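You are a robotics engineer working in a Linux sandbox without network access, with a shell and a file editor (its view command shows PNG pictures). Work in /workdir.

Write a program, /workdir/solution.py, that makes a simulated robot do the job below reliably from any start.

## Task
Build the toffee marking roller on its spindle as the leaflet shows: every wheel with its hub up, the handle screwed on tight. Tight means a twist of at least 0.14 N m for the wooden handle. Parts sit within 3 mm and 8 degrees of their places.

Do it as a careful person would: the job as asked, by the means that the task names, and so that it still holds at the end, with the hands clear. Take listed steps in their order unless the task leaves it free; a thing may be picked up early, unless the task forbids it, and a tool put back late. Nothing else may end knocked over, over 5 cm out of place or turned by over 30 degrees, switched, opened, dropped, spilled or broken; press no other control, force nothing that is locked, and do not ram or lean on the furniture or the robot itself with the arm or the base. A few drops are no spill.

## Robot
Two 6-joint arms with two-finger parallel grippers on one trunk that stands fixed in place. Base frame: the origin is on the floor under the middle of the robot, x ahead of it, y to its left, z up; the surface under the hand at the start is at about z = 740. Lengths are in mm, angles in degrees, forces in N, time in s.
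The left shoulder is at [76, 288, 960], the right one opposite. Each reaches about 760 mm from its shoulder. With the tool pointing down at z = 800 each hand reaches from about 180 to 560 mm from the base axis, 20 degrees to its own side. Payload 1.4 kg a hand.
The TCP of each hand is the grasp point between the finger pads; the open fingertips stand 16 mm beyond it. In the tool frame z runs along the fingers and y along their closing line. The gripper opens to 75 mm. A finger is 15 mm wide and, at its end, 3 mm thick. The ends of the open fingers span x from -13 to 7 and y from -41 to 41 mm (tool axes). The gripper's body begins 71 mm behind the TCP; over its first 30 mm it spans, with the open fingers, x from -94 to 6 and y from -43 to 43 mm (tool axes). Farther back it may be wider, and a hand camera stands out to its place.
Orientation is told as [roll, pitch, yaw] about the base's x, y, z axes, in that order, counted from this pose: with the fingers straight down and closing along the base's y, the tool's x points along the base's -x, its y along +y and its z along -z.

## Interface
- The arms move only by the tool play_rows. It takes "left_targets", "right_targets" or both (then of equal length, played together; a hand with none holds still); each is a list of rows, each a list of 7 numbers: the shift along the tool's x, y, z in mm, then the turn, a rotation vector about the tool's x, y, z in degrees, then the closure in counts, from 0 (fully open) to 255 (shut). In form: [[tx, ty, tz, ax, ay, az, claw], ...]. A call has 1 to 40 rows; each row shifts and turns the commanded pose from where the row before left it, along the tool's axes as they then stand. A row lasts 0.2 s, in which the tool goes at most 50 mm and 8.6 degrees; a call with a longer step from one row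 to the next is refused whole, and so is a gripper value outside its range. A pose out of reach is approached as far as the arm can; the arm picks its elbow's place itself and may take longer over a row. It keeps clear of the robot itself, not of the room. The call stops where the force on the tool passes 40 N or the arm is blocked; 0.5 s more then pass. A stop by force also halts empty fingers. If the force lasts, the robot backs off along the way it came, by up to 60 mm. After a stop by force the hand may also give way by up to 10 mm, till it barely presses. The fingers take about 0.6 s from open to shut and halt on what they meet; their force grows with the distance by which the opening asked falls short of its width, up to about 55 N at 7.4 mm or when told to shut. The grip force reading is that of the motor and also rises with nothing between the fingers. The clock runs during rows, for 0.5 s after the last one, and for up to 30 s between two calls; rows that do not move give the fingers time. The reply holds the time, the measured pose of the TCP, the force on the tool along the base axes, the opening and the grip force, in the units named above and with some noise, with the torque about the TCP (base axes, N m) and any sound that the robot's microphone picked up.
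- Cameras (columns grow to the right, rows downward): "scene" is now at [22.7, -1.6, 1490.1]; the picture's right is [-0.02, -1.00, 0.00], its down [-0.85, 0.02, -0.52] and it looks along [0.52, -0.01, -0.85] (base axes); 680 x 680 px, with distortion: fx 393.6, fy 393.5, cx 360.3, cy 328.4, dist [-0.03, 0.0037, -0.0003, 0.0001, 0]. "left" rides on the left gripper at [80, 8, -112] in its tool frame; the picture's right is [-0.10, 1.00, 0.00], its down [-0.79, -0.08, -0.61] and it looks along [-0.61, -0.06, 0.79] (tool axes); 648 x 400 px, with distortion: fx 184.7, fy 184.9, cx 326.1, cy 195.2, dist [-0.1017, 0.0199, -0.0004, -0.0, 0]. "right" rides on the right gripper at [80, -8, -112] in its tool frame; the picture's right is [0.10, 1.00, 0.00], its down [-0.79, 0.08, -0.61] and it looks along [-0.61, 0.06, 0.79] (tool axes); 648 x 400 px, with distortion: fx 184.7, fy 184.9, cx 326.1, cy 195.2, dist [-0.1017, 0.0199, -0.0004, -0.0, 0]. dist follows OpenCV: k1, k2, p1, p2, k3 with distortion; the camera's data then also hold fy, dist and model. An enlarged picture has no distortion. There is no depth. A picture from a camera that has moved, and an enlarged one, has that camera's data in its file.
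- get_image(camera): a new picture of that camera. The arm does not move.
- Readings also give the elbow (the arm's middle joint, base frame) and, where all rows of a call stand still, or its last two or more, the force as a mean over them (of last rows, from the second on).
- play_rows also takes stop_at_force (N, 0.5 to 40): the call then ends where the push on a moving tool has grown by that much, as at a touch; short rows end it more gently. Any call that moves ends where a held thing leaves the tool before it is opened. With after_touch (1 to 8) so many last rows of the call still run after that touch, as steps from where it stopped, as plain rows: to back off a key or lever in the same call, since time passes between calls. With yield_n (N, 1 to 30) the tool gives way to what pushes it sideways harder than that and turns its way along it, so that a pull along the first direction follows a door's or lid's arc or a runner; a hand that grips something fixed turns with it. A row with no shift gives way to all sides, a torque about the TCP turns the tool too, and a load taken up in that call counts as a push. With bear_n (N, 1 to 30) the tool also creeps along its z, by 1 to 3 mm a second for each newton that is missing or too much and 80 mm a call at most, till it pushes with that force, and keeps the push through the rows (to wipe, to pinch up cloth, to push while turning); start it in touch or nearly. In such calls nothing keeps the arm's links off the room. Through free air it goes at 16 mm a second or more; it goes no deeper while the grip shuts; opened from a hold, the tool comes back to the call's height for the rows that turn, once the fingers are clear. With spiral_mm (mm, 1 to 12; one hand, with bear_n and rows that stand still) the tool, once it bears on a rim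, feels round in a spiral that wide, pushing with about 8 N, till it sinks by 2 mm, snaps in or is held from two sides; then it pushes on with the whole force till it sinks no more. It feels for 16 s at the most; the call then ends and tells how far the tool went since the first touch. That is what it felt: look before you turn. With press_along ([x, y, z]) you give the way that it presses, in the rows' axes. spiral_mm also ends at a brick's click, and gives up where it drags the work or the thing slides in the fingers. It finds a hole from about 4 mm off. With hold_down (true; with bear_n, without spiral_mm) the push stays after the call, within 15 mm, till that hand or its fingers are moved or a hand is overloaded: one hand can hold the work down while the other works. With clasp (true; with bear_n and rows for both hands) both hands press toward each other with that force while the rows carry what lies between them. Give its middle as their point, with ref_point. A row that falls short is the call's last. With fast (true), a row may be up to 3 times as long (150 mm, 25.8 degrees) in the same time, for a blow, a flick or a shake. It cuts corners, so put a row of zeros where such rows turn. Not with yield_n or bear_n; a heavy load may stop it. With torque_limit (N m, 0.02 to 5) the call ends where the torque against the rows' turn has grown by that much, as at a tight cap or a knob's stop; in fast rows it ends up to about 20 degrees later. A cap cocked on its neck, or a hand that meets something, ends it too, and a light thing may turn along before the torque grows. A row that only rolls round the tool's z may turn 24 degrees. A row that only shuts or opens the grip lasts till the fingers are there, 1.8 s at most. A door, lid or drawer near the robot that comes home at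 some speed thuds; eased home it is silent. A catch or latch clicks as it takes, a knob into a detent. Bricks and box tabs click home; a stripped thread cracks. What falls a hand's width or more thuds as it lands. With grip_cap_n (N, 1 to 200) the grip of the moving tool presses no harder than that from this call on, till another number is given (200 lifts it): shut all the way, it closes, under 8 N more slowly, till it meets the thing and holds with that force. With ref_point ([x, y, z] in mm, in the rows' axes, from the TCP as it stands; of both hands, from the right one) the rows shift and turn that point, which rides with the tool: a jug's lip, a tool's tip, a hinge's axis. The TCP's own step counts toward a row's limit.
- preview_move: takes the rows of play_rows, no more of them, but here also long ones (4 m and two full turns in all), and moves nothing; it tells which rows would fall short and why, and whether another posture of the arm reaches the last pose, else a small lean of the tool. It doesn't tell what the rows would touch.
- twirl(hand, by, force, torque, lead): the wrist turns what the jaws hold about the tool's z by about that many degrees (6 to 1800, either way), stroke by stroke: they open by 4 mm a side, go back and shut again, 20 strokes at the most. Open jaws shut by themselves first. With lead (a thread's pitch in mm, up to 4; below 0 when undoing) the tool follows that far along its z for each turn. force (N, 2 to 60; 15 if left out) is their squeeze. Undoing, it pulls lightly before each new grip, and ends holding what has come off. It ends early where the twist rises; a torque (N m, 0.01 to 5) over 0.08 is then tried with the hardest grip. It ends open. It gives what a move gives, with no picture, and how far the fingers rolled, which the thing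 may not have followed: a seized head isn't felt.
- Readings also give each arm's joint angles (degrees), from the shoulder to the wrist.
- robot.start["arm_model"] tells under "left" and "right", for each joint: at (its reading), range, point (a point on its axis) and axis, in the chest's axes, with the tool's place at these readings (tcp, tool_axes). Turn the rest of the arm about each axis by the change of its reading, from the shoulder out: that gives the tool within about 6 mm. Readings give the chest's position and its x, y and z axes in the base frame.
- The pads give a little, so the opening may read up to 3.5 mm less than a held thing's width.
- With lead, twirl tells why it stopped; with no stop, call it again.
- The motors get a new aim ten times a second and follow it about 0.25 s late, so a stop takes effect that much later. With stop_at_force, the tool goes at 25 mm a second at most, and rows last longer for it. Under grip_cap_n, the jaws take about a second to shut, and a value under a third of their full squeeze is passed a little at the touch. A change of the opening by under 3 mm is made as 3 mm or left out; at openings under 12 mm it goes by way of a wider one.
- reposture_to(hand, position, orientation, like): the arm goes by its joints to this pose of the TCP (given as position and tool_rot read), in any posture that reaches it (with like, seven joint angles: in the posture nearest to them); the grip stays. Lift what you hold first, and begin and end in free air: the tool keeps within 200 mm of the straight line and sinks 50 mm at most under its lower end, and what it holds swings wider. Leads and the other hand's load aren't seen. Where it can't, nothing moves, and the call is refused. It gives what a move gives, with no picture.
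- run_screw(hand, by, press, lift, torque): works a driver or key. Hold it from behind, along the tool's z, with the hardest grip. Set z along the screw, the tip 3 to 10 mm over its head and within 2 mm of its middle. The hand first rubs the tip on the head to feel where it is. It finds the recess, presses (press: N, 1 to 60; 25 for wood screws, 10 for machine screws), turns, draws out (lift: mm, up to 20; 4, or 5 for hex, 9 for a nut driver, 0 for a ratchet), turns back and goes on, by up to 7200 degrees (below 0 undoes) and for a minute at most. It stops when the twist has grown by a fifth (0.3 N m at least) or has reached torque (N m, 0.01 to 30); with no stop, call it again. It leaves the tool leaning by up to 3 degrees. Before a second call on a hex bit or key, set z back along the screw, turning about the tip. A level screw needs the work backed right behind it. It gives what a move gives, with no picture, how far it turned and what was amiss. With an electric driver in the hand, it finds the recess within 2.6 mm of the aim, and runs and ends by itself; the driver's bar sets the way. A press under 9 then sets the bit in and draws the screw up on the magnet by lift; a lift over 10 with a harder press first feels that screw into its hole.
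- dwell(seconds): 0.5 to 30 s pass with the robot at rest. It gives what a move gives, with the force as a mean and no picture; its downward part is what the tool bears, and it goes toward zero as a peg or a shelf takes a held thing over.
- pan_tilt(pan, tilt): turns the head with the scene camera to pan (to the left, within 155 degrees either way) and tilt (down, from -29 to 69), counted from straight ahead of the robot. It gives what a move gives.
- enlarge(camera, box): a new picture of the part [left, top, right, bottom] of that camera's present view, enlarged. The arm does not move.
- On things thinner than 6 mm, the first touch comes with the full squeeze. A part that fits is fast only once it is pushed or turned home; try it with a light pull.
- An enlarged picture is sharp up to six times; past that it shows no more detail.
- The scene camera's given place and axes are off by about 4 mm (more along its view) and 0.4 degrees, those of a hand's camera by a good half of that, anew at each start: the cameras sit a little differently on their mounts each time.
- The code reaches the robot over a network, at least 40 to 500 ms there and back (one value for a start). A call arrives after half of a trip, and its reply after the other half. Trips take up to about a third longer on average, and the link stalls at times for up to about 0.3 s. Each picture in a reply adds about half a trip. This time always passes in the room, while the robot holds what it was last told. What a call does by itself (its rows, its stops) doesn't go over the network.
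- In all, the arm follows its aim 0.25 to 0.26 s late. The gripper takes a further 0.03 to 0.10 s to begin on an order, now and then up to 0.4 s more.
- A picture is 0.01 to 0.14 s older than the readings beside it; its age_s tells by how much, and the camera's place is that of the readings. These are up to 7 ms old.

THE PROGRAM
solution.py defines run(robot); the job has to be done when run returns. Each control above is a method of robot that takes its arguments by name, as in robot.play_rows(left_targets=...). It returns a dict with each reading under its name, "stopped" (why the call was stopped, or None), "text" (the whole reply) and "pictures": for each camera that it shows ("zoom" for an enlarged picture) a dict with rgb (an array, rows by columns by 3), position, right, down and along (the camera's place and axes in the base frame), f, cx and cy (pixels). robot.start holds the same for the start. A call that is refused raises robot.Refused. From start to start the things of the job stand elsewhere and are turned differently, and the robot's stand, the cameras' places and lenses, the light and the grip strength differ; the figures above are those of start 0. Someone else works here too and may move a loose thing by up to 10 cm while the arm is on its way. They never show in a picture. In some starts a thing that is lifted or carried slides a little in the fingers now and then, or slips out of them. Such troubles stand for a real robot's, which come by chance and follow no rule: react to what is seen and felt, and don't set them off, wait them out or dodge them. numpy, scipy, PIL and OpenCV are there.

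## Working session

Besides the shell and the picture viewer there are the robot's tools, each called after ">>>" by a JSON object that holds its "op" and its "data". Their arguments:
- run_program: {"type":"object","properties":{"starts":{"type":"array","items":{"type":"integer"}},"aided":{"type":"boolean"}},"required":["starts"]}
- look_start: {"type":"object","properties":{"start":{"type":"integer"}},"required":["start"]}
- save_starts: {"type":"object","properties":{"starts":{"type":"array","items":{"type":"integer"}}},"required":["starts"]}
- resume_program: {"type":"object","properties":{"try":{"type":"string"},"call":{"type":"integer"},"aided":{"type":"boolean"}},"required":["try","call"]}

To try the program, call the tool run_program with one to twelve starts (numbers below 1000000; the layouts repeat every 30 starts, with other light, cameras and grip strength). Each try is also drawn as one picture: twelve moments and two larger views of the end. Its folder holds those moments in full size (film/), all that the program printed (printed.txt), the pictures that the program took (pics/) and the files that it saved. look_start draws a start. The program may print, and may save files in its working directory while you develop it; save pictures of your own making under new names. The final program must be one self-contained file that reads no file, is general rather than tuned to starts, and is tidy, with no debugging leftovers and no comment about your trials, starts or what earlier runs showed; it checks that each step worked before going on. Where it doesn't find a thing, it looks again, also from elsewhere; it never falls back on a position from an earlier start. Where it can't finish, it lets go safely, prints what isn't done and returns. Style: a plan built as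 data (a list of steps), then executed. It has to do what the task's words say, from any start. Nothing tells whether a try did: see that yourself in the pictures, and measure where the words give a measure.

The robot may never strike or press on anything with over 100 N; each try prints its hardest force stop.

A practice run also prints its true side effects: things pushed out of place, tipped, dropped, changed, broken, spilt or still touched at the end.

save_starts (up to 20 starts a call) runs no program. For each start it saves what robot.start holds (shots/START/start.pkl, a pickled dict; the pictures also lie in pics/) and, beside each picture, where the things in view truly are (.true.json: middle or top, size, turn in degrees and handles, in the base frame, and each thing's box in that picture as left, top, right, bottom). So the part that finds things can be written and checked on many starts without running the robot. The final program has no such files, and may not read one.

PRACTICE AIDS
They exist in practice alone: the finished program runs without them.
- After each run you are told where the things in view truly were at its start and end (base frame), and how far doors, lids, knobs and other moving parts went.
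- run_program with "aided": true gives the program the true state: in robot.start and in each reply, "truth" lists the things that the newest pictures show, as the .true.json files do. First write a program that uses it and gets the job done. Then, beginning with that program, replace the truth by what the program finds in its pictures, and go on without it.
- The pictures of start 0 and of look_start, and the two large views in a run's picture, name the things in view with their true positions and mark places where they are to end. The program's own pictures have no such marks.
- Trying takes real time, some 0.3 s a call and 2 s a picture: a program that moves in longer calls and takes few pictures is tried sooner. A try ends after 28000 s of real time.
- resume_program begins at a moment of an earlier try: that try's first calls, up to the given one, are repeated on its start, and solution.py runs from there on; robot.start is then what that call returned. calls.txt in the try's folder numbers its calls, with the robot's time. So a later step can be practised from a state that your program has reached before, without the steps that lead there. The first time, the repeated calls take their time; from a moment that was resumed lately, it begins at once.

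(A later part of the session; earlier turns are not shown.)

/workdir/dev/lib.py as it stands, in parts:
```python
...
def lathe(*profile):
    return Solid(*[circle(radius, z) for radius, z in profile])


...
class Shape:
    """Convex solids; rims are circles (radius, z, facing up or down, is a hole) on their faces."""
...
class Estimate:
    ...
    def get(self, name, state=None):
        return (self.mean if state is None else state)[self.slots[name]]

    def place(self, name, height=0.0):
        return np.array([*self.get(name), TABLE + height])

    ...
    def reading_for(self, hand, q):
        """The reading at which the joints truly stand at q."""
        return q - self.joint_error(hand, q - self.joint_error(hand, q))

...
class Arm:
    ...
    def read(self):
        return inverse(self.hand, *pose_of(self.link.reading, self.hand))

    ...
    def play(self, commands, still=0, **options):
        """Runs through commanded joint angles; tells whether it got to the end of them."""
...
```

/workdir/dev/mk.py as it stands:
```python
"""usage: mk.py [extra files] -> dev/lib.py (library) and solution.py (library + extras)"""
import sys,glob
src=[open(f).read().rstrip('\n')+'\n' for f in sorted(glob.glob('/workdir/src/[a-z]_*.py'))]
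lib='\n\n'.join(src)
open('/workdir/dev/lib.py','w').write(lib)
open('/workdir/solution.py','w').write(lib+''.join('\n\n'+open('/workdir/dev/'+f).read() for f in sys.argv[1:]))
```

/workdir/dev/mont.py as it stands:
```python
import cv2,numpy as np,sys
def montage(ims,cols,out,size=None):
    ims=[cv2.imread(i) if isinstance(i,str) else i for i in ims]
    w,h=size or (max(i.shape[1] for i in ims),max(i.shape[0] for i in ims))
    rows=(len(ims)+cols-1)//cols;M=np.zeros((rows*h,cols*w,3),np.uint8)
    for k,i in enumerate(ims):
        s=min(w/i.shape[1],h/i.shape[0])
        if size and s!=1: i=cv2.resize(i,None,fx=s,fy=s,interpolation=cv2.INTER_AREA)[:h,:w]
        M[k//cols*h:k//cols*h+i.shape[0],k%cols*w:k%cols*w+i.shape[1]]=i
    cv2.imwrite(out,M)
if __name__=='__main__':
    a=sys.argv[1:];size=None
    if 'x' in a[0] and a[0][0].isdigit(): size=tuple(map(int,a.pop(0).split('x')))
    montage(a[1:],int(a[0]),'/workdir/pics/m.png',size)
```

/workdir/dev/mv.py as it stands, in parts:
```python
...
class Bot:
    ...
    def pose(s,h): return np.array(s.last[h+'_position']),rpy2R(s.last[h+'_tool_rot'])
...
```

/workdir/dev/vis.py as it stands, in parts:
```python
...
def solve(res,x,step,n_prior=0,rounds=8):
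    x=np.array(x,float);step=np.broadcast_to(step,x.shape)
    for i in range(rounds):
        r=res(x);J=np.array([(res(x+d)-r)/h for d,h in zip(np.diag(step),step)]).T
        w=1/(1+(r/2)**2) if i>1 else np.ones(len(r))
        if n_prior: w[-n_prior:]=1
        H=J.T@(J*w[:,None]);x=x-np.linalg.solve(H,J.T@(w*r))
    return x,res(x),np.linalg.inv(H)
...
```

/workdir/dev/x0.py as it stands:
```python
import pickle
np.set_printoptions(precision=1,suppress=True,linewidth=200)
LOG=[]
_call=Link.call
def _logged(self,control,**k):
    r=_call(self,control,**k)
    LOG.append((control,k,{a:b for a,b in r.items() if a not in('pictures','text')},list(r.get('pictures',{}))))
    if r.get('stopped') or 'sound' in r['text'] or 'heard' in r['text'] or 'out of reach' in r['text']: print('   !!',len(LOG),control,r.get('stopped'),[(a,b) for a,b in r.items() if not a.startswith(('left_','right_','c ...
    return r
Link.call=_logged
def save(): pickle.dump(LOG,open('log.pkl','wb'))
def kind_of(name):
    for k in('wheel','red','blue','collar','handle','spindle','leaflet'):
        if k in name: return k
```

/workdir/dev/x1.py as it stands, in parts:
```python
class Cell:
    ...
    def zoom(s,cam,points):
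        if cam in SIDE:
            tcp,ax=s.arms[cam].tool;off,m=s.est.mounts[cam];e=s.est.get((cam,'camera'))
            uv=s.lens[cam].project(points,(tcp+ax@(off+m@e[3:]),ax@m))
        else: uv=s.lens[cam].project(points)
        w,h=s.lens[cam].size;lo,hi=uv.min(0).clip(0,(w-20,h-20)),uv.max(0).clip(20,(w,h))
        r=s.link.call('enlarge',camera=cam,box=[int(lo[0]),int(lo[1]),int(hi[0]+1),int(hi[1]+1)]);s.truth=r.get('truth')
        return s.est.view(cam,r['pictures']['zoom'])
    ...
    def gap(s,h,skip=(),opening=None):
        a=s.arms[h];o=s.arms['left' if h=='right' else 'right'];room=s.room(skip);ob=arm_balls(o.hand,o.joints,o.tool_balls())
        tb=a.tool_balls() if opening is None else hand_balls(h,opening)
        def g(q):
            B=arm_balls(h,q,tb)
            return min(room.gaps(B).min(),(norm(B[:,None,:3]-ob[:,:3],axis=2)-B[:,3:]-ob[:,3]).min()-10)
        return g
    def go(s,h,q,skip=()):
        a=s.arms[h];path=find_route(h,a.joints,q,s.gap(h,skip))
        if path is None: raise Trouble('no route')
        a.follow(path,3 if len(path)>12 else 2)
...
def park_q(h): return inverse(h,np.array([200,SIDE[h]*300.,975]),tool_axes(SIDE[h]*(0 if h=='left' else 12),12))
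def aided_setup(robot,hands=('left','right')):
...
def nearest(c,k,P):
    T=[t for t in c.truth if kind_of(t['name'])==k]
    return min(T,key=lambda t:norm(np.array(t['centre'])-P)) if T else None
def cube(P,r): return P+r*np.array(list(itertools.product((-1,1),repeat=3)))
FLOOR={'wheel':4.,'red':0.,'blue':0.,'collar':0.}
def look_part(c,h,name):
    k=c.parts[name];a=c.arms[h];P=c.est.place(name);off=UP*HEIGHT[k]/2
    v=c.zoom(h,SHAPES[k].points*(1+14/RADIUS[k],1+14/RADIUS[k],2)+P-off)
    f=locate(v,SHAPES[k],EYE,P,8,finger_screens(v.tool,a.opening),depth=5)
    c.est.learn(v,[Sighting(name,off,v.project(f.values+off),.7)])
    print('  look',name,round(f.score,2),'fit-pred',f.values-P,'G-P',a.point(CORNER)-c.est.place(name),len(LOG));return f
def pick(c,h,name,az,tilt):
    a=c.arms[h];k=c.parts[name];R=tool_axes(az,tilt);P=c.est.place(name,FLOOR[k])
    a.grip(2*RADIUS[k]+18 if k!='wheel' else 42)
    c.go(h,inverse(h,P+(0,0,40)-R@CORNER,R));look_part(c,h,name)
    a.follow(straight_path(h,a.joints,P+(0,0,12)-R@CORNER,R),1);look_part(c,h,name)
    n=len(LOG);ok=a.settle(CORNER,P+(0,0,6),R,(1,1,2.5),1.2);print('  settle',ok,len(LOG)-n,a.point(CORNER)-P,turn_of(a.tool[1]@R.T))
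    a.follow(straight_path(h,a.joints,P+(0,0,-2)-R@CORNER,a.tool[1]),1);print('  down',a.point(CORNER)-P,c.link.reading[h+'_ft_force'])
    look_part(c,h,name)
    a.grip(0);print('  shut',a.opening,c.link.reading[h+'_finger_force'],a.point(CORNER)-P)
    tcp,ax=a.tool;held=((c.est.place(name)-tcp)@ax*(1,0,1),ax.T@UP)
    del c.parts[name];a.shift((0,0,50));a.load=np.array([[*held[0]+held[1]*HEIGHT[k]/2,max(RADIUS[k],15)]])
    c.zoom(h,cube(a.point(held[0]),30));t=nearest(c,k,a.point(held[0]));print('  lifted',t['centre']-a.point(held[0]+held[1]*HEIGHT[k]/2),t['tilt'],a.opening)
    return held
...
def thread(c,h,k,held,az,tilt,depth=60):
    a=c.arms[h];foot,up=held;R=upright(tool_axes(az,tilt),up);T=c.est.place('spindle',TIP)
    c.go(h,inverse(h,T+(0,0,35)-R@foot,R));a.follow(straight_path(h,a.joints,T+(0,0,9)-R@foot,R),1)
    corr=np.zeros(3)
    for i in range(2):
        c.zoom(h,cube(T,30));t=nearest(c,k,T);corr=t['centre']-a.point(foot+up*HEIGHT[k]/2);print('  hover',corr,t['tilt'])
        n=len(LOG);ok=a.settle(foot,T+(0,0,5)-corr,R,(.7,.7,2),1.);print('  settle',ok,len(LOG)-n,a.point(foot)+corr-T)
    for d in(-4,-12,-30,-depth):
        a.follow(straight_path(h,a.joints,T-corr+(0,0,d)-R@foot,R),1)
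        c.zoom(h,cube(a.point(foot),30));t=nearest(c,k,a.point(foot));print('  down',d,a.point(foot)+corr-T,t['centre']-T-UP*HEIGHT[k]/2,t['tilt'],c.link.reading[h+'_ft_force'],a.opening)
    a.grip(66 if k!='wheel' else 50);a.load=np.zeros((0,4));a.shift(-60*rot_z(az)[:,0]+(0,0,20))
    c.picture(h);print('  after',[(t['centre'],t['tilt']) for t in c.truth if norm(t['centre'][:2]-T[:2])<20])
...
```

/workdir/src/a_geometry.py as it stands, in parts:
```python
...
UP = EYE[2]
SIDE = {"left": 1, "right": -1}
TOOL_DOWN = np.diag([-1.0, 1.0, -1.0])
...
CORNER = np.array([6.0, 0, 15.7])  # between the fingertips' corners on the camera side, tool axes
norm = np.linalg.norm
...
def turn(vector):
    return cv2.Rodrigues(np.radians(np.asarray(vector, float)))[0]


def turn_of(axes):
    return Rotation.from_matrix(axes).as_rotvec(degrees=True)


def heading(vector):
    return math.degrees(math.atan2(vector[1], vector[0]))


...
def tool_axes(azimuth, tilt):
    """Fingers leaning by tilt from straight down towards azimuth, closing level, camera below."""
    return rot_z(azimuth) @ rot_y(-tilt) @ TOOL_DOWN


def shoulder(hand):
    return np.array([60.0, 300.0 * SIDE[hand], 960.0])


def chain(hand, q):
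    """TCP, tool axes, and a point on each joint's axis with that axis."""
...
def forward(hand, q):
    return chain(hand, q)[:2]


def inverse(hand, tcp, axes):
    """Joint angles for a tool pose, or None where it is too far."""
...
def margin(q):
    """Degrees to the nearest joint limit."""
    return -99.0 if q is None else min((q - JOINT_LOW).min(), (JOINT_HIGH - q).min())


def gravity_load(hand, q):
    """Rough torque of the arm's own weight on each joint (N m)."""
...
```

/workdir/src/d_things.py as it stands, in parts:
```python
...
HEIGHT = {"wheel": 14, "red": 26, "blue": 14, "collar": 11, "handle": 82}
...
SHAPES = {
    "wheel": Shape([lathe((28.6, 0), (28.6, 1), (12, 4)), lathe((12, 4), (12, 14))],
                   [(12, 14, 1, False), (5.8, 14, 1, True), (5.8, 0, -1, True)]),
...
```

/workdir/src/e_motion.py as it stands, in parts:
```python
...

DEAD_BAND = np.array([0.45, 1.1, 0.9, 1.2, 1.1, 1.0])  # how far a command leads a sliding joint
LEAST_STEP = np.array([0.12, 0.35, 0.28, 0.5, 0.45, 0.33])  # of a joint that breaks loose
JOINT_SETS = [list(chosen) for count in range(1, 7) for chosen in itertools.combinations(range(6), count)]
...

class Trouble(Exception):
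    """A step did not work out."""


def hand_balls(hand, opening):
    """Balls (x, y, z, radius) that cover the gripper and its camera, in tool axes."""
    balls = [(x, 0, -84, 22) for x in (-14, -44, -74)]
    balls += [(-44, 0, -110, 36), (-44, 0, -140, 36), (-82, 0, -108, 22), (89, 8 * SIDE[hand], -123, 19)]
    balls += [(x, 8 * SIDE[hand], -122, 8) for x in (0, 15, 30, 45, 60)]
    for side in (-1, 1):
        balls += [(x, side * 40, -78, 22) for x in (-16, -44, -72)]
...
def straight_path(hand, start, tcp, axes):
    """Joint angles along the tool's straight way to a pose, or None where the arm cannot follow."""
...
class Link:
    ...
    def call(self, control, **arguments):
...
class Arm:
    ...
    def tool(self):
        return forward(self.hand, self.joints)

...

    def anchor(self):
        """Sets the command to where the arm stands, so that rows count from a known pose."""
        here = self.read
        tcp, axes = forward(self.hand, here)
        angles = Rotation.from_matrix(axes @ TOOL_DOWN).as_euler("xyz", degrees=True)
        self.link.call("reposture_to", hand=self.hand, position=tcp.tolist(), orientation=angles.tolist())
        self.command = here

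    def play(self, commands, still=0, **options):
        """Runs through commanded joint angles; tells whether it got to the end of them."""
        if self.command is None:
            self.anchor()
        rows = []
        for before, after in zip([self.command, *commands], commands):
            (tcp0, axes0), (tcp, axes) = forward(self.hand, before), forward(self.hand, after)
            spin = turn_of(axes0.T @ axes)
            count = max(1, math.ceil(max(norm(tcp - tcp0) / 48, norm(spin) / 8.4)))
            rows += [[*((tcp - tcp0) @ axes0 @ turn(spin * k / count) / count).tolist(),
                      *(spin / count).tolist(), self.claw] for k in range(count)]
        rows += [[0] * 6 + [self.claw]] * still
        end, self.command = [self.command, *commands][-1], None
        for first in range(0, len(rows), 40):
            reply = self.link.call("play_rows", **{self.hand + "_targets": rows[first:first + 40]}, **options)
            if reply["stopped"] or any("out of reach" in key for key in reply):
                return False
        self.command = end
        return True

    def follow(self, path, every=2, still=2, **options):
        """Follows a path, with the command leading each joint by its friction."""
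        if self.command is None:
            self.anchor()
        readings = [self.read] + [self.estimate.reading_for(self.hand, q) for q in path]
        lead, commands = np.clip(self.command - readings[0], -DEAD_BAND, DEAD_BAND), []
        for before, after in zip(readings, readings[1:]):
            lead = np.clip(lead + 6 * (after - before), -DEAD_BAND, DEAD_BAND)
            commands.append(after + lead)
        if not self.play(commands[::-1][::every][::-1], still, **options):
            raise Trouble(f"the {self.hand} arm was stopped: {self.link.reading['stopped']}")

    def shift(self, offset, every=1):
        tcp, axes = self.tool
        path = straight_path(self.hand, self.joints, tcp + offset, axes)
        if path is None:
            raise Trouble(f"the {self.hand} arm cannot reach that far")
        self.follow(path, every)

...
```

View /workdir/pics/m.png

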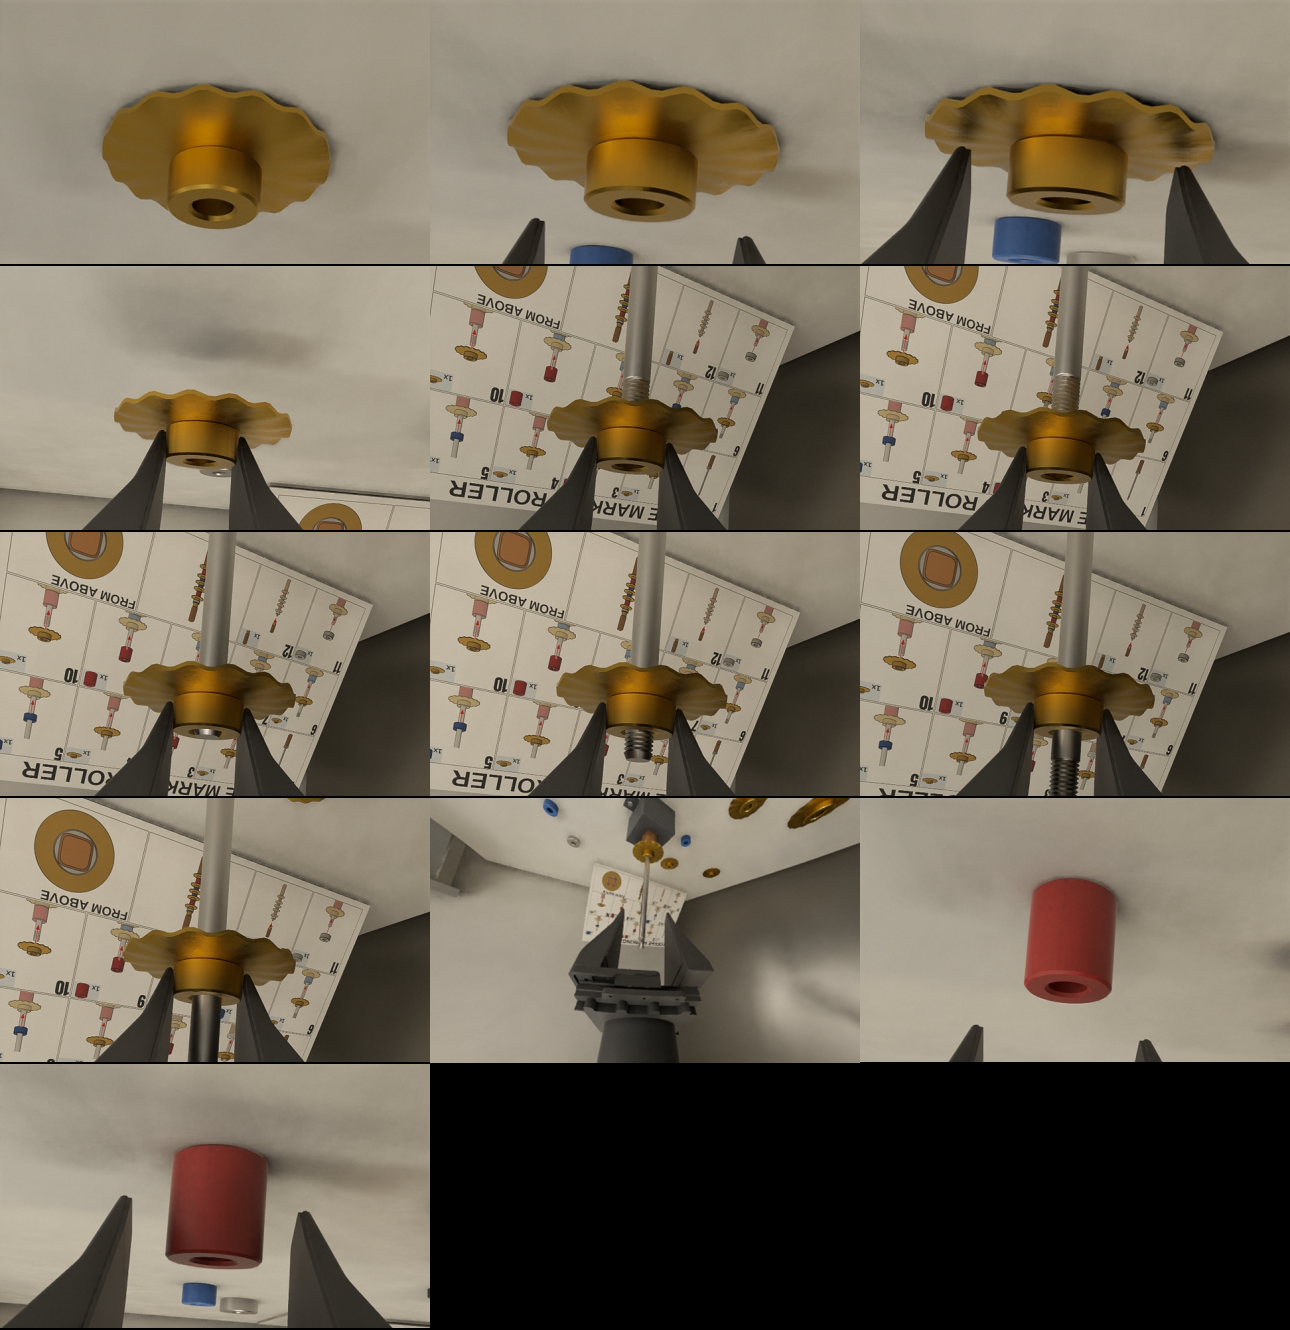

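```bash
cd /workdir/dev; python3 - <<'E'
s=open('x1.py').read().split('def run(robot)')[0];open('x1.py','w').write(s)
E
cat > x2.py <<'E'
def run(robot):
    c=aided_setup(robot,[]);S=c.est.place('spindle');rng=np.random.default_rng(int(S[0]));D=[]
    for h,a in c.arms.items():
        n=0
        while n<14:
            p=S+[rng.uniform(-180,180),SIDE[h]*rng.uniform(60,300),rng.choice([90,120,300])]
            q=inverse(h,p,tool_axes(heading(p-shoulder(h))+rng.uniform(-50,50),rng.choice([10,30,45,45,45,85])))
            if margin(q)<10 or c.gap(h)(q)<45: continue
            try: c.go(h,q)
            except Trouble as e: print(e);continue
            n+=1;q0=a.read
            for k in range(8):
                r0=a.read;t=q0+rng.uniform(-1,1,6)*[1.5,2,2,3,3,3];nn=int(rng.choice([1,2,4]));c0=a.command
                a.play(list(np.linspace(c0,t,nn+1)[1:]),still=1);D.append((h,r0,c0,t,a.read,nn))
        c.go(h,park_q(h))
    pickle.dump(D,open('fr.pkl','wb'))
E
python3 mk.py x0.py x1.py x2.py
```

```text
(no output)
```

>>> {"op": "run_program", "data": {"starts": [0,5,9], "aided": true}}

```text
start 0: the program ran to its end; ended at 382 s after 260 calls; force stops 0; side effects: none; picture: runs/012_start0/film.png
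truly, at the start (base frame, mm): brass marking wheel middle [404.0, 76.0, 747.0], turned -44.0 degrees; long red spacer middle [369.0, -265.0, 753.0], turned -95.0 degrees; brass marking wheel middle [341.0, 189.0, 747.0], turned 127.0 degrees; short blue spacer middle [625.0, -231.0, 747.0], turned -19.0 degrees; brass marking wheel middle [516.0, -238.0, 747.0], turned -44.0 degrees; short blue spacer middle [527.0, 52.0, 747.0], turned -118.0 degrees; brass marking wheel middle [565.0, 231.0, 747.0], turned 149.0 degrees; long red spacer middle [440.0, -137.0, 753.0], turned -33.0 degrees; brass marking wheel middle [624.0, 86.0, 747.0], turned 55.0 degrees; steel collar middle [699.0, -186.0, 745.0], turned -147.0 degrees; wooden handle middle [351.0, -159.0, 752.0], turned 133.0 degrees; roller spindle middle [530.0, -50.0, 881.0], turned -90.0 degrees
truly, at the end (base frame, mm): brass marking wheel middle [404.0, 76.0, 747.0], turned -44.0 degrees; long red spacer middle [369.0, -265.0, 753.0], turned -95.0 degrees; brass marking wheel middle [341.0, 189.0, 747.0], turned 127.0 degrees; short blue spacer middle [625.0, -231.0, 747.0], turned -19.0 degrees; brass marking wheel middle [516.0, -238.0, 747.0], turned -44.0 degrees; short blue spacer middle [527.0, 52.0, 747.0], turned -118.0 degrees; brass marking wheel middle [565.0, 231.0, 747.0], turned 149.0 degrees; long red spacer middle [440.0, -137.0, 753.0], turned -33.0 degrees; brass marking wheel middle [624.0, 86.0, 747.0], turned 55.0 degrees; steel collar middle [699.0, -186.0, 745.0], turned -147.0 degrees; wooden handle middle [351.0, -159.0, 752.0], turned 133.0 degrees; roller spindle middle [530.0, -50.0, 881.0], turned -90.0 degrees

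start 5: the program ran to its end; ended at 395 s after 260 calls; force stops 0; side effects: none; picture: runs/012_start5/film.png
truly, at the start (base frame, mm): brass marking wheel middle [440.0, 264.0, 747.0], turned -28.0 degrees; long red spacer middle [373.0, -125.0, 753.0], turned 27.0 degrees; brass marking wheel middle [288.0, 210.0, 747.0], turned -42.0 degrees; short blue spacer middle [547.0, -32.0, 747.0], turned -40.0 degrees; brass marking wheel middle [574.0, -150.0, 747.0], turned 115.0 degrees; short blue spacer middle [288.0, -325.0, 747.0], turned -81.0 degrees; brass marking wheel middle [465.0, -108.0, 747.0], turned -36.0 degrees; long red spacer middle [247.0, -72.0, 753.0], turned 90.0 degrees; brass marking wheel middle [431.0, 149.0, 747.0], turned 139.0 degrees; steel collar middle [343.0, 37.0, 745.0], turned -55.0 degrees; wooden handle middle [266.0, 40.0, 752.0], turned 71.0 degrees; roller spindle middle [430.0, 0.0, 881.0], turned -90.0 degrees
truly, at the end (base frame, mm): brass marking wheel middle [440.0, 264.0, 747.0], turned -28.0 degrees; long red spacer middle [373.0, -125.0, 753.0], turned 27.0 degrees; brass marking wheel middle [288.0, 210.0, 747.0], turned -42.0 degrees; short blue spacer middle [547.0, -32.0, 747.0], turned -40.0 degrees; brass marking wheel middle [574.0, -150.0, 747.0], turned 115.0 degrees; short blue spacer middle [288.0, -325.0, 747.0], turned -81.0 degrees; brass marking wheel middle [465.0, -108.0, 747.0], turned -36.0 degrees; long red spacer middle [247.0, -72.0, 753.0], turned 90.0 degrees; brass marking wheel middle [431.0, 149.0, 747.0], turned 139.0 degrees; steel collar middle [343.0, 37.0, 745.0], turned -55.0 degrees; wooden handle middle [266.0, 40.0, 752.0], turned 71.0 degrees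; roller spindle middle [430.0, 0.0, 881.0], turned -90.0 degrees

start 9: the program ran to its end; ended at 456 s after 260 calls; force stops 0; side effects: none; picture: runs/012_start9/film.png
truly, at the start (base frame, mm): brass marking wheel middle [493.0, 219.0, 747.0], turned 150.0 degrees; long red spacer middle [463.0, 52.0, 753.0], turned 104.0 degrees; brass marking wheel middle [419.0, 323.0, 747.0], turned -12.0 degrees; short blue spacer middle [501.0, -186.0, 747.0], turned -51.0 degrees; brass marking wheel middle [395.0, 119.0, 747.0], turned -5.0 degrees; short blue spacer middle [205.0, 2.0, 747.0], turned 163.0 degrees; brass marking wheel middle [503.0, -71.0, 747.0], turned -40.0 degrees; long red spacer middle [284.0, -12.0, 753.0], turned -164.0 degrees; brass marking wheel middle [253.0, 237.0, 747.0], turned -124.0 degrees; steel collar middle [279.0, -203.0, 745.0], turned 74.0 degrees; wooden handle middle [559.0, -262.0, 752.0], turned 168.0 degrees; roller spindle middle [380.0, 0.0, 881.0], turned -90.0 degrees
truly, at the end (base frame, mm): brass marking wheel middle [493.0, 219.0, 747.0], turned 150.0 degrees; long red spacer middle [463.0, 52.0, 753.0], turned 104.0 degrees; brass marking wheel middle [419.0, 323.0, 747.0], turned -12.0 degrees; short blue spacer middle [501.0, -186.0, 747.0], turned -51.0 degrees; brass marking wheel middle [395.0, 119.0, 747.0], turned -5.0 degrees; short blue spacer middle [205.0, 2.0, 747.0], turned 163.0 degrees; brass marking wheel middle [503.0, -71.0, 747.0], turned -40.0 degrees; long red spacer middle [284.0, -12.0, 753.0], turned -164.0 degrees; brass marking wheel middle [253.0, 237.0, 747.0], turned -124.0 degrees; steel collar middle [279.0, -203.0, 745.0], turned 74.0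 degrees; wooden handle middle [559.0, -262.0, 752.0], turned 168.0 degrees; roller spindle middle [380.0, 0.0, 881.0], turned -90.0 degrees
```

```bash
cd /workdir/dev; cat > t4.py <<'E'
from off import *
ALL={}
for st in(0,5,9):
    D=pickle.load(open(f'../runs/012_start{st}/fr.pkl','rb'))
    for d in D: ALL.setdefault((st,d[0]),[]).append(d)
def fit(D,j):
    X=[];Y=[]
    for h,r0,c0,t,r1,nn in D:
        m=r1[j]-r0[j]
        if abs(m)>.6:
            s=np.sign(m);tau=gravity_load(h,r1)[j];X.append([s,s*abs(tau),tau,1,s*min(abs(m),3),s*nn]);Y.append(t[j]-r1[j])
    return np.array(X),np.array(Y)
for j in range(6):
    print('J',j+1)
    for k,D in ALL.items():
        X,Y=fit(D,j);cols=[0,1,2] if j in(1,2,3) else [0,3];w=np.linalg.lstsq(X[:,cols],Y,rcond=None)[0];print('  ',k,len(Y),w,round(np.std(Y-X[:,cols]@w),2))
    X,Y=fit(sum(ALL.values(),[]),j)
    for cols in([0],[0,1,2],[0,1,2,3],[0,1,2,3,4,5]):
        w=np.linalg.lstsq(X[:,cols],Y,rcond=None)[0];print('   all',np.array2string(w,precision=3),round(np.std(Y-X[:,cols]@w),2),'tau',X[:,2].min().round(1),X[:,2].max().round(1))
E
python3 t4.py
```

```text
J 1
   (0, 'left') 28 [0.44 0.02] 0.13
   (0, 'right') 60 [ 0.3  -0.03] 0.13
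   (5, 'left') 45 [0.38 0.1 ] 0.14
   (5, 'right') 47 [0.3  0.07] 0.12
   (9, 'left') 28 [ 0.43 -0.08] 0.19
   (9, 'right') 37 [0.47 0.12] 0.18
   all [0.368] 0.17 tau 0.0 0.0
   all [0.368 0.    0.   ] 0.17 tau 0.0 0.0
   all [0.368 0.    0.    0.037] 0.17 tau 0.0 0.0
   all [ 0.462 -0.     0.     0.034 -0.112  0.012] 0.17 tau 0.0 0.0
J 2
   (0, 'left') 1 [0.01 0.06 0.06] 0.0
   (0, 'right') 6 [ 0.18  0.18 -0.05] 0.09
   (5, 'left') 11 [ 0.35  0.14 -0.04] 0.2
   (5, 'right') 11 [ 0.12  0.15 -0.01] 0.19
   (9, 'left') 23 [ 0.36  0.14 -0.03] 0.17
   (9, 'right') 17 [ 0.26  0.15 -0.01] 0.17
   all [0.831] 0.34 tau 1.1 8.2
   all [ 0.292  0.144 -0.027] 0.2 tau 1.1 8.2
   all [ 0.284  0.148 -0.045  0.084] 0.2 tau 1.1 8.2
   all [ 0.642  0.125 -0.045  0.085 -0.205 -0.02 ] 0.18 tau 1.1 8.2
J 3
   (0, 'left') 24 [-0.35  0.25 -0.04] 0.24
   (0, 'right') 37 [ 0.9  -0.01 -0.07] 0.27
   (5, 'left') 14 [ 0.5   0.11 -0.02] 0.21
   (5, 'right') 20 [ 0.45  0.11 -0.03] 0.36
   (9, 'left') 21 [-0.05  0.2  -0.05] 0.21
   (9, 'right') 17 [ 0.46  0.11 -0.09] 0.27
   all [0.908] 0.3 tau 4.0 5.8
   all [ 0.161  0.157 -0.052] 0.29 tau 4.0 5.8
   all [ 0.185  0.153 -0.024 -0.138] 0.29 tau 4.0 5.8
   all [ 0.327  0.135 -0.027 -0.127 -0.081  0.012] 0.29 tau 4.0 5.8
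J 4
   (0, 'left') 42 [1.1  0.22 0.06] 0.26
   (0, 'right') 56 [1.05 0.11 0.18] 0.27
   (5, 'left') 39 [ 1.13  0.15 -0.15] 0.29
   (5, 'right') 51 [ 1.21  0.12 -0.04] 0.33
   (9, 'left') 49 [1.   0.26 0.03] 0.26
   (9, 'right') 42 [1.18 0.03 0.14] 0.21
   all [1.229] 0.3 tau 0.1 1.5
   all [1.091 0.179 0.022] 0.29 tau 0.1 1.5
   all [ 1.083  0.187 -0.076  0.09 ] 0.29 tau 0.1 1.5
   all [ 1.154  0.185 -0.077  0.088 -0.022 -0.016] 0.29 tau 0.1 1.5
J 5
   (0, 'left') 54 [0.95 0.02] 0.17
   (0, 'right') 53 [ 1.18 -0.04] 0.16
   (5, 'left') 45 [1.08 0.11] 0.2
   (5, 'right') 53 [1.08 0.07] 0.15
   (9, 'left') 47 [1.24 0.01] 0.21
   (9, 'right') 52 [1.13 0.07] 0.17
   all [1.107] 0.2 tau -0.2 0.2
   all [ 1.09   0.173 -0.293] 0.2 tau -0.2 0.2
   all [ 1.089  0.187 -0.279  0.035] 0.2 tau -0.2 0.2
   all [ 1.102  0.149 -0.275  0.037  0.042 -0.032] 0.19 tau -0.2 0.2
J 6
   (0, 'left') 59 [0.97 0.01] 0.14
   (0, 'right') 62 [0.89 0.05] 0.17
   (5, 'left') 58 [0.95 0.06] 0.15
   (5, 'right') 53 [0.84 0.09] 0.14
   (9, 'left') 57 [ 0.8  -0.04] 0.16
   (9, 'right') 52 [0.72 0.05] 0.17
   all [0.86] 0.18 tau -0.0 0.0
   all [  0.893 -18.233  -9.445] 0.18 tau -0.0 0.0
   all [  0.896 -18.919  -8.674   0.04 ] 0.18 tau -0.0 0.0
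   all [  0.913 -17.806  -7.221   0.04    0.024  -0.026] 0.17 tau -0.0 0.0
```

```bash
cd /workdir/src; python3 - <<'E'
s=open('e_motion.py').read()
s=s.replace('''DEAD_BAND = np.array([0.45, 1.1, 0.9, 1.2, 1.1, 1.0])  # how far a command leads a sliding joint
''','')
s=s.replace('''class Trouble(Exception):
    """A step did not work out."""
''','''class Trouble(Exception):
    """A step did not work out."""


def friction(hand, q):
    """How far a command leads a sliding joint either way, and the middle of that dead band."""
    load = gravity_load(hand, q)
    band = (0.36, 0.29, 0.16, 1.09, 1.1, 0.86) + abs(load) * (0, 0.144, 0.157, 0.18, 0, 0)
    return band, load * (0, -0.027, -0.05, 0, 0, 0)
''')
a=s.index('    def anchor(self)');b=s.index('    def shift(self')
s=s[:a]+'''    def anchor(self):
        """Sets the command to where the arm stands, so that rows count from a known pose."""
        here = self.read
        tcp, axes = forward(self.hand, here)
        angles = Rotation.from_matrix(axes @ TOOL_DOWN).as_euler("xyz", degrees=True)
        self.link.call("reposture_to", hand=self.hand, position=tcp.tolist(), orientation=angles.tolist())
        self.command = here

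    def strain(self):
        """How far the command leads each joint, in dead bands."""
        if self.command is None:
            self.anchor()
        band, middle = friction(self.hand, self.read)
        return (self.command - self.read - middle) / band

    def leading(self, reading, strain):
        band, middle = friction(self.hand, reading)
        return reading + middle + strain * band

    def play(self, commands, still=0, **options):
        """Runs through commanded joint angles; raises Trouble where it does not get to their end."""
        if self.command is None:
            self.anchor()
        commands, rows = [self.command, *commands], []
        for before, after in zip(commands, commands[1:]):
            (tcp0, axes0), (tcp, axes) = forward(self.hand, before), forward(self.hand, after)
            spin = turn_of(axes0.T @ axes)
            count = max(1, math.ceil(max(norm(tcp - tcp0) / 48, norm(spin) / 8.4)))
            rows += [[*((tcp - tcp0) @ axes0 @ turn(spin * k / count) / count).tolist(),
                      *(spin / count).tolist(), self.claw] for k in range(count)]
        rows += [[0] * 6 + [self.claw]] * still
        self.command = None
        for first in range(0, len(rows), 40):
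            reply = self.link.call("play_rows", **{self.hand + "_targets": rows[first:first + 40]}, **options)
            if reply["stopped"]:
                self.command = self.read if "now the measured one" in reply["stopped"] else None
                raise Stopped(reply["stopped"])
            if any("out of reach" in key for key in reply):
                raise Trouble(f"the {self.hand} arm fell short")
        self.command = commands[-1]

    def follow(self, path, every=2, still=2, **options):
        """Follows a path, with the command leading each joint by its friction."""
        strain, commands = self.strain().clip(-1, 1), []
        readings = [self.read] + [self.estimate.reading_for(self.hand, q) for q in path]
        for before, after in zip(readings, readings[1:]):
            strain = (strain + 6 * (after - before)).clip(-1, 1)
            commands.append(self.leading(after, strain))
        self.play(commands[::-1][::every][::-1], still, **options)

    def glide(self, tcp, axes, every=1, **options):
        """Goes straight to a tool pose."""
        path = straight_path(self.hand, self.joints, tcp, axes)
        if path is None:
            raise Trouble(f"the {self.hand} arm cannot go straight there")
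        self.follow(path, every, **options)

    def shift(self, offset):
        tcp, axes = self.tool
        self.glide(tcp + offset, axes)

    def grip(self, opening, **options):
        self.claw = int(round(255 * (1 - opening / 75)))
        self.play([], still=1, **options)

    def settle(self, offset, target, axes, within=(0.8, 0.8, 2.0), lean=1.0, tries=14):
        """Nudges the joints till a point of the tool is at the target; tells whether it got there.

        Joints stick and slip, so each nudge uses the few of them that promise the least error.
        """
        weights = 1 / np.array([*within, lean, lean, 3 * lean])
        pushed, boldness = np.zeros(6), np.full(6, 0.75)
        for attempt in range(tries + 1):
            tcp, now, points, joint_axes = chain(self.hand, self.joints)
            point = tcp + now @ offset
            error = np.r_[target - point, turn_of(axes @ now.T)] * weights
            if abs(error).max() < 1 or attempt == tries:
                self.relax()
                return abs(error).max() < 1
            slopes = np.c_[np.radians(np.cross(joint_axes, point - points)), joint_axes].T * weights[:, None]

            def outcome(chosen):
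                part, least, step = slopes[:, chosen], LEAST_STEP[chosen], np.zeros(6)
                step[chosen] = wish = np.linalg.solve(part.T @ part + 0.02 * np.eye(len(chosen)), part.T @ error)
                likely = np.sign(wish) * np.maximum(abs(wish), 0.85 * least)
                return norm(error - part @ likely) ** 2 + norm(part * least / 3) ** 2, step

            step = min(map(outcome, JOINT_SETS), key=lambda result: result[0])[1]
            way, strain, band = np.sign(step), self.strain(), friction(self.hand, self.read)[0]
            boldness[way * pushed < 0] *= 0.6
            wanted, fresh = abs(step) / band, boldness + abs(step) / band
            further = way * strain + np.maximum(0.6 * wanted, 0.4 * LEAST_STEP / band)
            push = np.where(way == pushed, further, fresh).clip(None, wanted + 2)
            command = self.leading(self.read, np.where(way, way * push, strain.clip(-0.35, 0.35)))
            self.play([(self.command + 3 * command) / 4, command], still=1)
            pushed = way

    def relax(self):
        """Takes the strain off the joints, so that they do not creep."""
        self.play([self.leading(self.read, self.strain().clip(-0.3, 0.3))])
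'''
s=s.replace('''def friction(hand''','''class Stopped(Trouble):
    """The robot ended a move early."""


def friction(hand''')
open('e_motion.py','w').write(s)
s=open('d_things.py').read()
s=s.replace('''Shape([lathe((28.6, 0), (28.6, 1), (12, 4)), lathe((12, 4), (12, 14))],''','''Shape([lathe((28.7, 1), (28.7, 3)), lathe((12, 3), (12, 14))],''')
open('d_things.py','w').write(s)
s=open('../dev/x1.py').read()
s=s.replace('''    a.follow(straight_path(h,a.joints,P+(0,0,12)-R@CORNER,R),1);look_part(c,h,name)
    n=len(LOG);ok=a.settle(CORNER,P+(0,0,6),R,(1,1,2.5),1.2);print('  settle',ok,len(LOG)-n,a.point(CORNER)-P,turn_of(a.tool[1]@R.T))
    a.follow(straight_path(h,a.joints,P+(0,0,-2)-R@CORNER,a.tool[1]),1);print('  down',a.point(CORNER)-P,c.link.reading[h+'_ft_force'])
''','''    a.glide(P+(0,0,12)-R@CORNER,R);look_part(c,h,name)
    for z,w in((6,(2,2,2.5)),(2,(1.5,1.5,1.6))):
        n=len(LOG);ok=a.settle(CORNER,P+(0,0,z),R,w,1.2);print('  settle',ok,len(LOG)-n,a.point(CORNER)-P,turn_of(a.tool[1]@R.T))
''').replace("FLOOR={'wheel':4.","FLOOR={'wheel':3.5")
a=s.index("    for d in(-4,-12");b=s.index("    a.grip(66")
s=s[:a]+'''    def rep(d):
        c.zoom(h,cube(a.point(foot),30));t=nearest(c,k,a.point(foot));print('  down',d,a.point(foot)+corr-T,t['centre']-T-UP*HEIGHT[k]/2,t['tilt'],c.link.reading[h+'_ft_force'],a.opening,c.link.reading[h+'_finger_force'],a.strain())
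    n=len(LOG);ok=a.settle(foot,T+(0,0,-6)-corr,R,(1,1,3),1.,5);print('  in',ok,len(LOG)-n);rep(-6)
    a.glide(T-corr+(0,0,-40)-R@foot,R);rep(-40)
    if depth>70:
        a.grip(0,grip_cap_n=8);rep('cap')
        G=T-corr+R@(CORNER-foot);R=tool_axes(az,64);a.glide(G+(0,0,-60)-R@CORNER,R);rep('tilt')
        a.glide(G+(0,0,-depth)-R@CORNER,R);rep(-depth)
    elif depth>40: a.glide(T-corr+(0,0,-depth)-R@foot,R);rep(-depth)
'''+s[b:].replace("a.grip(66 if k!='wheel' else 50)","a.grip(50,grip_cap_n=200)")
open('../dev/x1.py','w').write(s)
E
cd ../dev; cat > x3.py <<'E'
def run(robot):
    try:
        c=aided_setup(robot,['right']);S=c.est.place('spindle');h='right';top=834
        for k in('wheel','red','blue','collar'):
            name=min([n for n in c.parts if c.parts[n]==k],key=lambda n:abs(c.est.get(n)[1]-S[1]+200));P=c.est.place(name)
            print(name,P)
            held=pick(c,h,name,heading(P-shoulder(h)),45)
            thread(c,h,k,held,heading(S-shoulder(h)),45,1010-top-12);top+=HEIGHT[k]
    finally: save()
E
python3 mk.py x0.py x1.py x3.py
```

```text
(no output)
```

>>> {"op": "run_program", "data": {"starts": [0], "aided": true}}

```text
start 0: the program crashed; ended at 167 s after 141 calls; force stops 0; side effects: none; picture: runs/013_start0/film.png
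truly, at the start (base frame, mm): brass marking wheel middle [404.0, 76.0, 747.0], turned -44.0 degrees; long red spacer middle [369.0, -265.0, 753.0], turned -95.0 degrees; brass marking wheel middle [341.0, 189.0, 747.0], turned 127.0 degrees; short blue spacer middle [625.0, -231.0, 747.0], turned -19.0 degrees; brass marking wheel middle [516.0, -238.0, 747.0], turned -44.0 degrees; short blue spacer middle [527.0, 52.0, 747.0], turned -118.0 degrees; brass marking wheel middle [565.0, 231.0, 747.0], turned 149.0 degrees; long red spacer middle [440.0, -137.0, 753.0], turned -33.0 degrees; brass marking wheel middle [624.0, 86.0, 747.0], turned 55.0 degrees; steel collar middle [699.0, -186.0, 745.0], turned -147.0 degrees; wooden handle middle [351.0, -159.0, 752.0], turned 133.0 degrees; roller spindle middle [530.0, -50.0, 881.0], turned -90.0 degrees
truly, at the end (base frame, mm): brass marking wheel middle [404.0, 76.0, 747.0], turned -44.0 degrees; long red spacer middle [530.0, -50.0, 861.0], turned -77.0 degrees; brass marking wheel middle [341.0, 189.0, 747.0], turned 127.0 degrees; short blue spacer middle [687.0, -227.0, 747.0], turned -21.0 degrees; brass marking wheel middle [531.0, -49.0, 841.0], turned -20.0 degrees; short blue spacer middle [527.0, 52.0, 747.0], turned -118.0 degrees; brass marking wheel middle [565.0, 231.0, 747.0], turned 149.0 degrees; long red spacer middle [440.0, -137.0, 753.0], turned -33.0 degrees; brass marking wheel middle [624.0, 86.0, 747.0], turned 55.0 degrees; steel collar middle [699.0, -186.0, 745.0], turned -147.0 degrees; wooden handle middle [351.0, -159.0, 752.0], turned 133.0 degrees; roller spindle middle [530.0, -50.0, 881.0], turned -90.0 degrees
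 [-0.   0.4  0.2]
  look red1 0.8 fit-pred [-2.7 -0.6  1.5] G-P [-0.8  0.4  1.7] 83
  shut 22.2 54.8 [-0.7  0.2  1.8]
  lifted [-2.3  0.2 -0.7] 1 22.2
  hover [-5.2  0.  -1.4] 1
  settle True 3 [ 0.2 -0.5  6.1]
  hover [-5.4 -0.5  0.5] 1
  settle True 4 [ 1.  -0.5  4. ]
  in True 4
  down -6 [ 0.7 -0.5 -8.8] [  1.   0. -10.] 1 [2.8, 1.5, 1.1] 22.2 55.4 [-0.1 -0.3  0.1 -0.2 -0.2  0.3]
  down -40 [  0.2   1.  -40.8] [  0.   1. -42.] 1 [5.7, 3.4, 1.4] 22.2 55.1 [ 0.  -1.2  1.4 -1.2 -0.7 -0.6]
  down cap [  0.1   0.9 -40.7] [  0.   1. -42.] 1 [4.6, 2.8, 0.5] 22.9 9.2 [ 0.  -1.2  1.4 -1.3 -0.7 -0.6]
  down tilt [  2.1   0.7 -56.1] [ -1.  -1. -59.] 3 [4.3, 1.7, 0.4] 22.7 8.4 [ 0.  -1.   1.6 -1.3  0.8 -0. ]
  down -150 [   1.2    0.8 -145.8] [  -1.    0. -147.] 0 [0.6, 0.7, 2.8] 22.7 7.5 [-0.1  1.3  1.1 -1.1  0.2  0.2]
  after [([530.0, -50.0, 861.0], 0), ([531.0, -49.0, 841.0], 0), ([530.0, -50.0, 881.0], 0)]
blue3 [ 625.1 -231.1  740. ]
  look blue3 0.07 fit-pred [ 1.2 -7.4  9. ] G-P [-0.8 -5.  38.7] 116
  look blue3 0.14 fit-pred [ 0.  -7.6  9.4] G-P [ 1.7  0.1 14.1] 118
  settle True 3 [ 0.8 -1.   8.4] [ 0.  0. -0.]
  settle True 12 [-0.2 -1.1  2.2] [-0.  -0.1  0.1]
  look blue3 0.18 fit-pred [ 0.6 -1.3  8.2] G-P [-0.2 -1.1  2.2] 134
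  shut 0.0 41.5 [-0.2 -0.7  2.3]
  lifted [ 62.9   4.6 -48.3] 0 0.0
  hover [  -3.4  104.2 -278.2] 0
   !! 141 play_rows None [('right hand out of reach, approached as far as the arm can', 'row 7 (row 7: joint 4 at its end (1 is at the shoulder); short by 24.0 mm and 0.0 degrees)')]
Traceback (most recent call last):
  File "solution.py", line 984, in run
    thread(c,h,k,held,heading(S-shoulder(h)),45,1010-top-12);top+=HEIGHT[k]
    ~~~~~~^^^^^^^^^^^^^^^^^^^^^^^^^^^^^^^^^^^^^^^^^^^^^^^^^^
  File "solution.py", line 963, in thread
    n=len(LOG);ok=a.settle(foot,T+(0,0,5)-corr,R,(.7,.7,2),1.);print('  settle',ok,len(LOG)-n,a.point(foot)+corr-T)
                  ~~~~~~~~^^^^^^^^^^^^^^^^^^^^^^^^^^^^^^^^^^^^
  File "solution.py", line 839, in settle
    self.play([(self.command + 3 * command) / 4, command], still=1)
    ~~~~~~~~~^^^^^^^^^^^^^^^^^^^^^^^^^^^^^^^^^^^^^^^^^^^^^^^^^^^^^^
  File "solution.py", line 783, in play
    raise Trouble(f"the {self.hand} arm fell short")
<run_path>.Trouble: the right arm fell short
```

```bash
cd /workdir; cat runs/013_start0/printed.txt | head -60
```

```text
finger right 0.96 [ 0.5 -2.5  0.5]
finger right 0.91 [ 0.6 -0.6  0.5]
[-0.   0.   0.   1.3  0.3  3.5]
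marks 6
marks 3
marks 4
marks 4
marks 5
wheel4 [ 515.8 -238.1  740. ]
  look wheel4 0.37 fit-pred [-1.3  1.8  2.1] G-P [ 0.2 -0.6 42.4] 21
  look wheel4 0.42 fit-pred [-1.1  0.8  1.6] G-P [ 2.3  1.5 18.6] 23
  settle True 3 [1.9 1.2 8.4] [-0.1 -0.1  0.1]
  settle True 4 [ 0.8 -0.3  2.8] [-0.1  0.4 -0. ]
  look wheel4 0.49 fit-pred [-0.3 -1.1  1.4] G-P [ 0.6 -0.3  5.9] 31
  shut 22.9 54.7 [ 0.4 -0.2  2.2]
  lifted [-1.3  1.6 -0.6] 2 22.9
  hover [-3.7  0.8 -0.3] 0
  settle True 8 [0.8 0.2 5.4]
  hover [-3.5  1.5  1.3] 1
  settle True 8 [-0.4 -0.4  3.2]
  in True 5
  down -6 [-0.9 -0.3 -7.2] [-1. -1. -8.] 1 [-0.1, 0.1, -1.8] 22.9 55.0 [-0.1 -0.3 -0.4 -0.3  0.2  0.3]
  down -40 [ -2.2  -0.9 -48.2] [ -2.  -1. -50.] 0 [6.2, 3.3, 0.9] 22.9 54.3 [-0.9 -1.4  0.9 -1.5 -1.   0.9]
  down cap [ -2.5  -0.5 -48.1] [ -2.  -1. -50.] 0 [4.8, 3.6, 0.8] 23.7 9.6 [-0.8 -1.5  1.  -1.5 -0.8  0.8]
  down tilt [ -0.4  -1.1 -65.2] [ -1.  -2. -68.] 5 [5.0, 2.5, -1.4] 23.7 9.1 [-0.6 -1.2  1.4 -2.2 -0.4  0.8]
  down -164 [  -0.7    0.5 -167.2] [   0.   -1. -169.] 4 [0.9, 0.9, 1.5] 23.7 8.2 [-0.   1.   1.1 -1.8  0.1 -0.3]
  after [([531.0, -50.0, 841.0], 0), ([530.0, -50.0, 881.0], 0)]
red1 [ 369.  -264.9  740. ]
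  look red1 0.63 fit-pred [-1.7 -1.4  1.4] G-P [-1.6 -0.  36.7] 74
  look red1 0.74 fit-pred [-2.2 -1.4  1.5] G-P [ 1.7  0.  13.7] 76
  settle True 2 [-0.3  0.7  7.9] [-0.   0.4  0.3]
  settle True 4 [-0.5  0.2  2. ] [-0.   0.4  0.2]
  look red1 0.8 fit-pred [-2.7 -0.6  1.5] G-P [-0.8  0.4  1.7] 83
  shut 22.2 54.8 [-0.7  0.2  1.8]
  lifted [-2.3  0.2 -0.7] 1 22.2
  hover [-5.2  0.  -1.4] 1
  settle True 3 [ 0.2 -0.5  6.1]
  hover [-5.4 -0.5  0.5] 1
  settle True 4 [ 1.  -0.5  4. ]
  in True 4
  down -6 [ 0.7 -0.5 -8.8] [  1.   0. -10.] 1 [2.8, 1.5, 1.1] 22.2 55.4 [-0.1 -0.3  0.1 -0.2 -0.2  0.3]
  down -40 [  0.2   1.  -40.8] [  0.   1. -42.] 1 [5.7, 3.4, 1.4] 22.2 55.1 [ 0.  -1.2  1.4 -1.2 -0.7 -0.6]
  down cap [  0.1   0.9 -40.7] [  0.   1. -42.] 1 [4.6, 2.8, 0.5] 22.9 9.2 [ 0.  -1.2  1.4 -1.3 -0.7 -0.6]
  down tilt [  2.1   0.7 -56.1] [ -1.  -1. -59.] 3 [4.3, 1.7, 0.4] 22.7 8.4 [ 0.  -1.   1.6 -1.3  0.8 -0. ]
  down -150 [   1.2    0.8 -145.8] [  -1.    0. -147.] 0 [0.6, 0.7, 2.8] 22.7 7.5 [-0.1  1.3  1.1 -1.1  0.2  0.2]
  after [([530.0, -50.0, 861.0], 0), ([531.0, -49.0, 841.0], 0), ([530.0, -50.0, 881.0], 0)]
blue3 [ 625.1 -231.1  740. ]
  look blue3 0.07 fit-pred [ 1.2 -7.4  9. ] G-P [-0.8 -5.  38.7] 116
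  look blue3 0.14 fit-pred [ 0.  -7.6  9.4] G-P [ 1.7  0.1 14.1] 118
  settle True 3 [ 0.8 -1.   8.4] [ 0.  0. -0.]
  settle True 12 [-0.2 -1.1  2.2] [-0.  -0.1  0.1]
  look blue3 0.18 fit-pred [ 0.6 -1.3  8.2] G-P [-0.2 -1.1  2.2] 134
  shut 0.0 41.5 [-0.2 -0.7  2.3]
  lifted [ 62.9   4.6 -48.3] 0 0.0
  hover [  -3.4  104.2 -278.2] 0
   !! 141 play_rows None [('right hand out of reach, approached as far as the arm can', 'row 7 (row 7: joint 4 at its end (1 is at the shoulder); short by 24.0 mm and 0.0 degrees)')]
Traceback (most recent call last):
```

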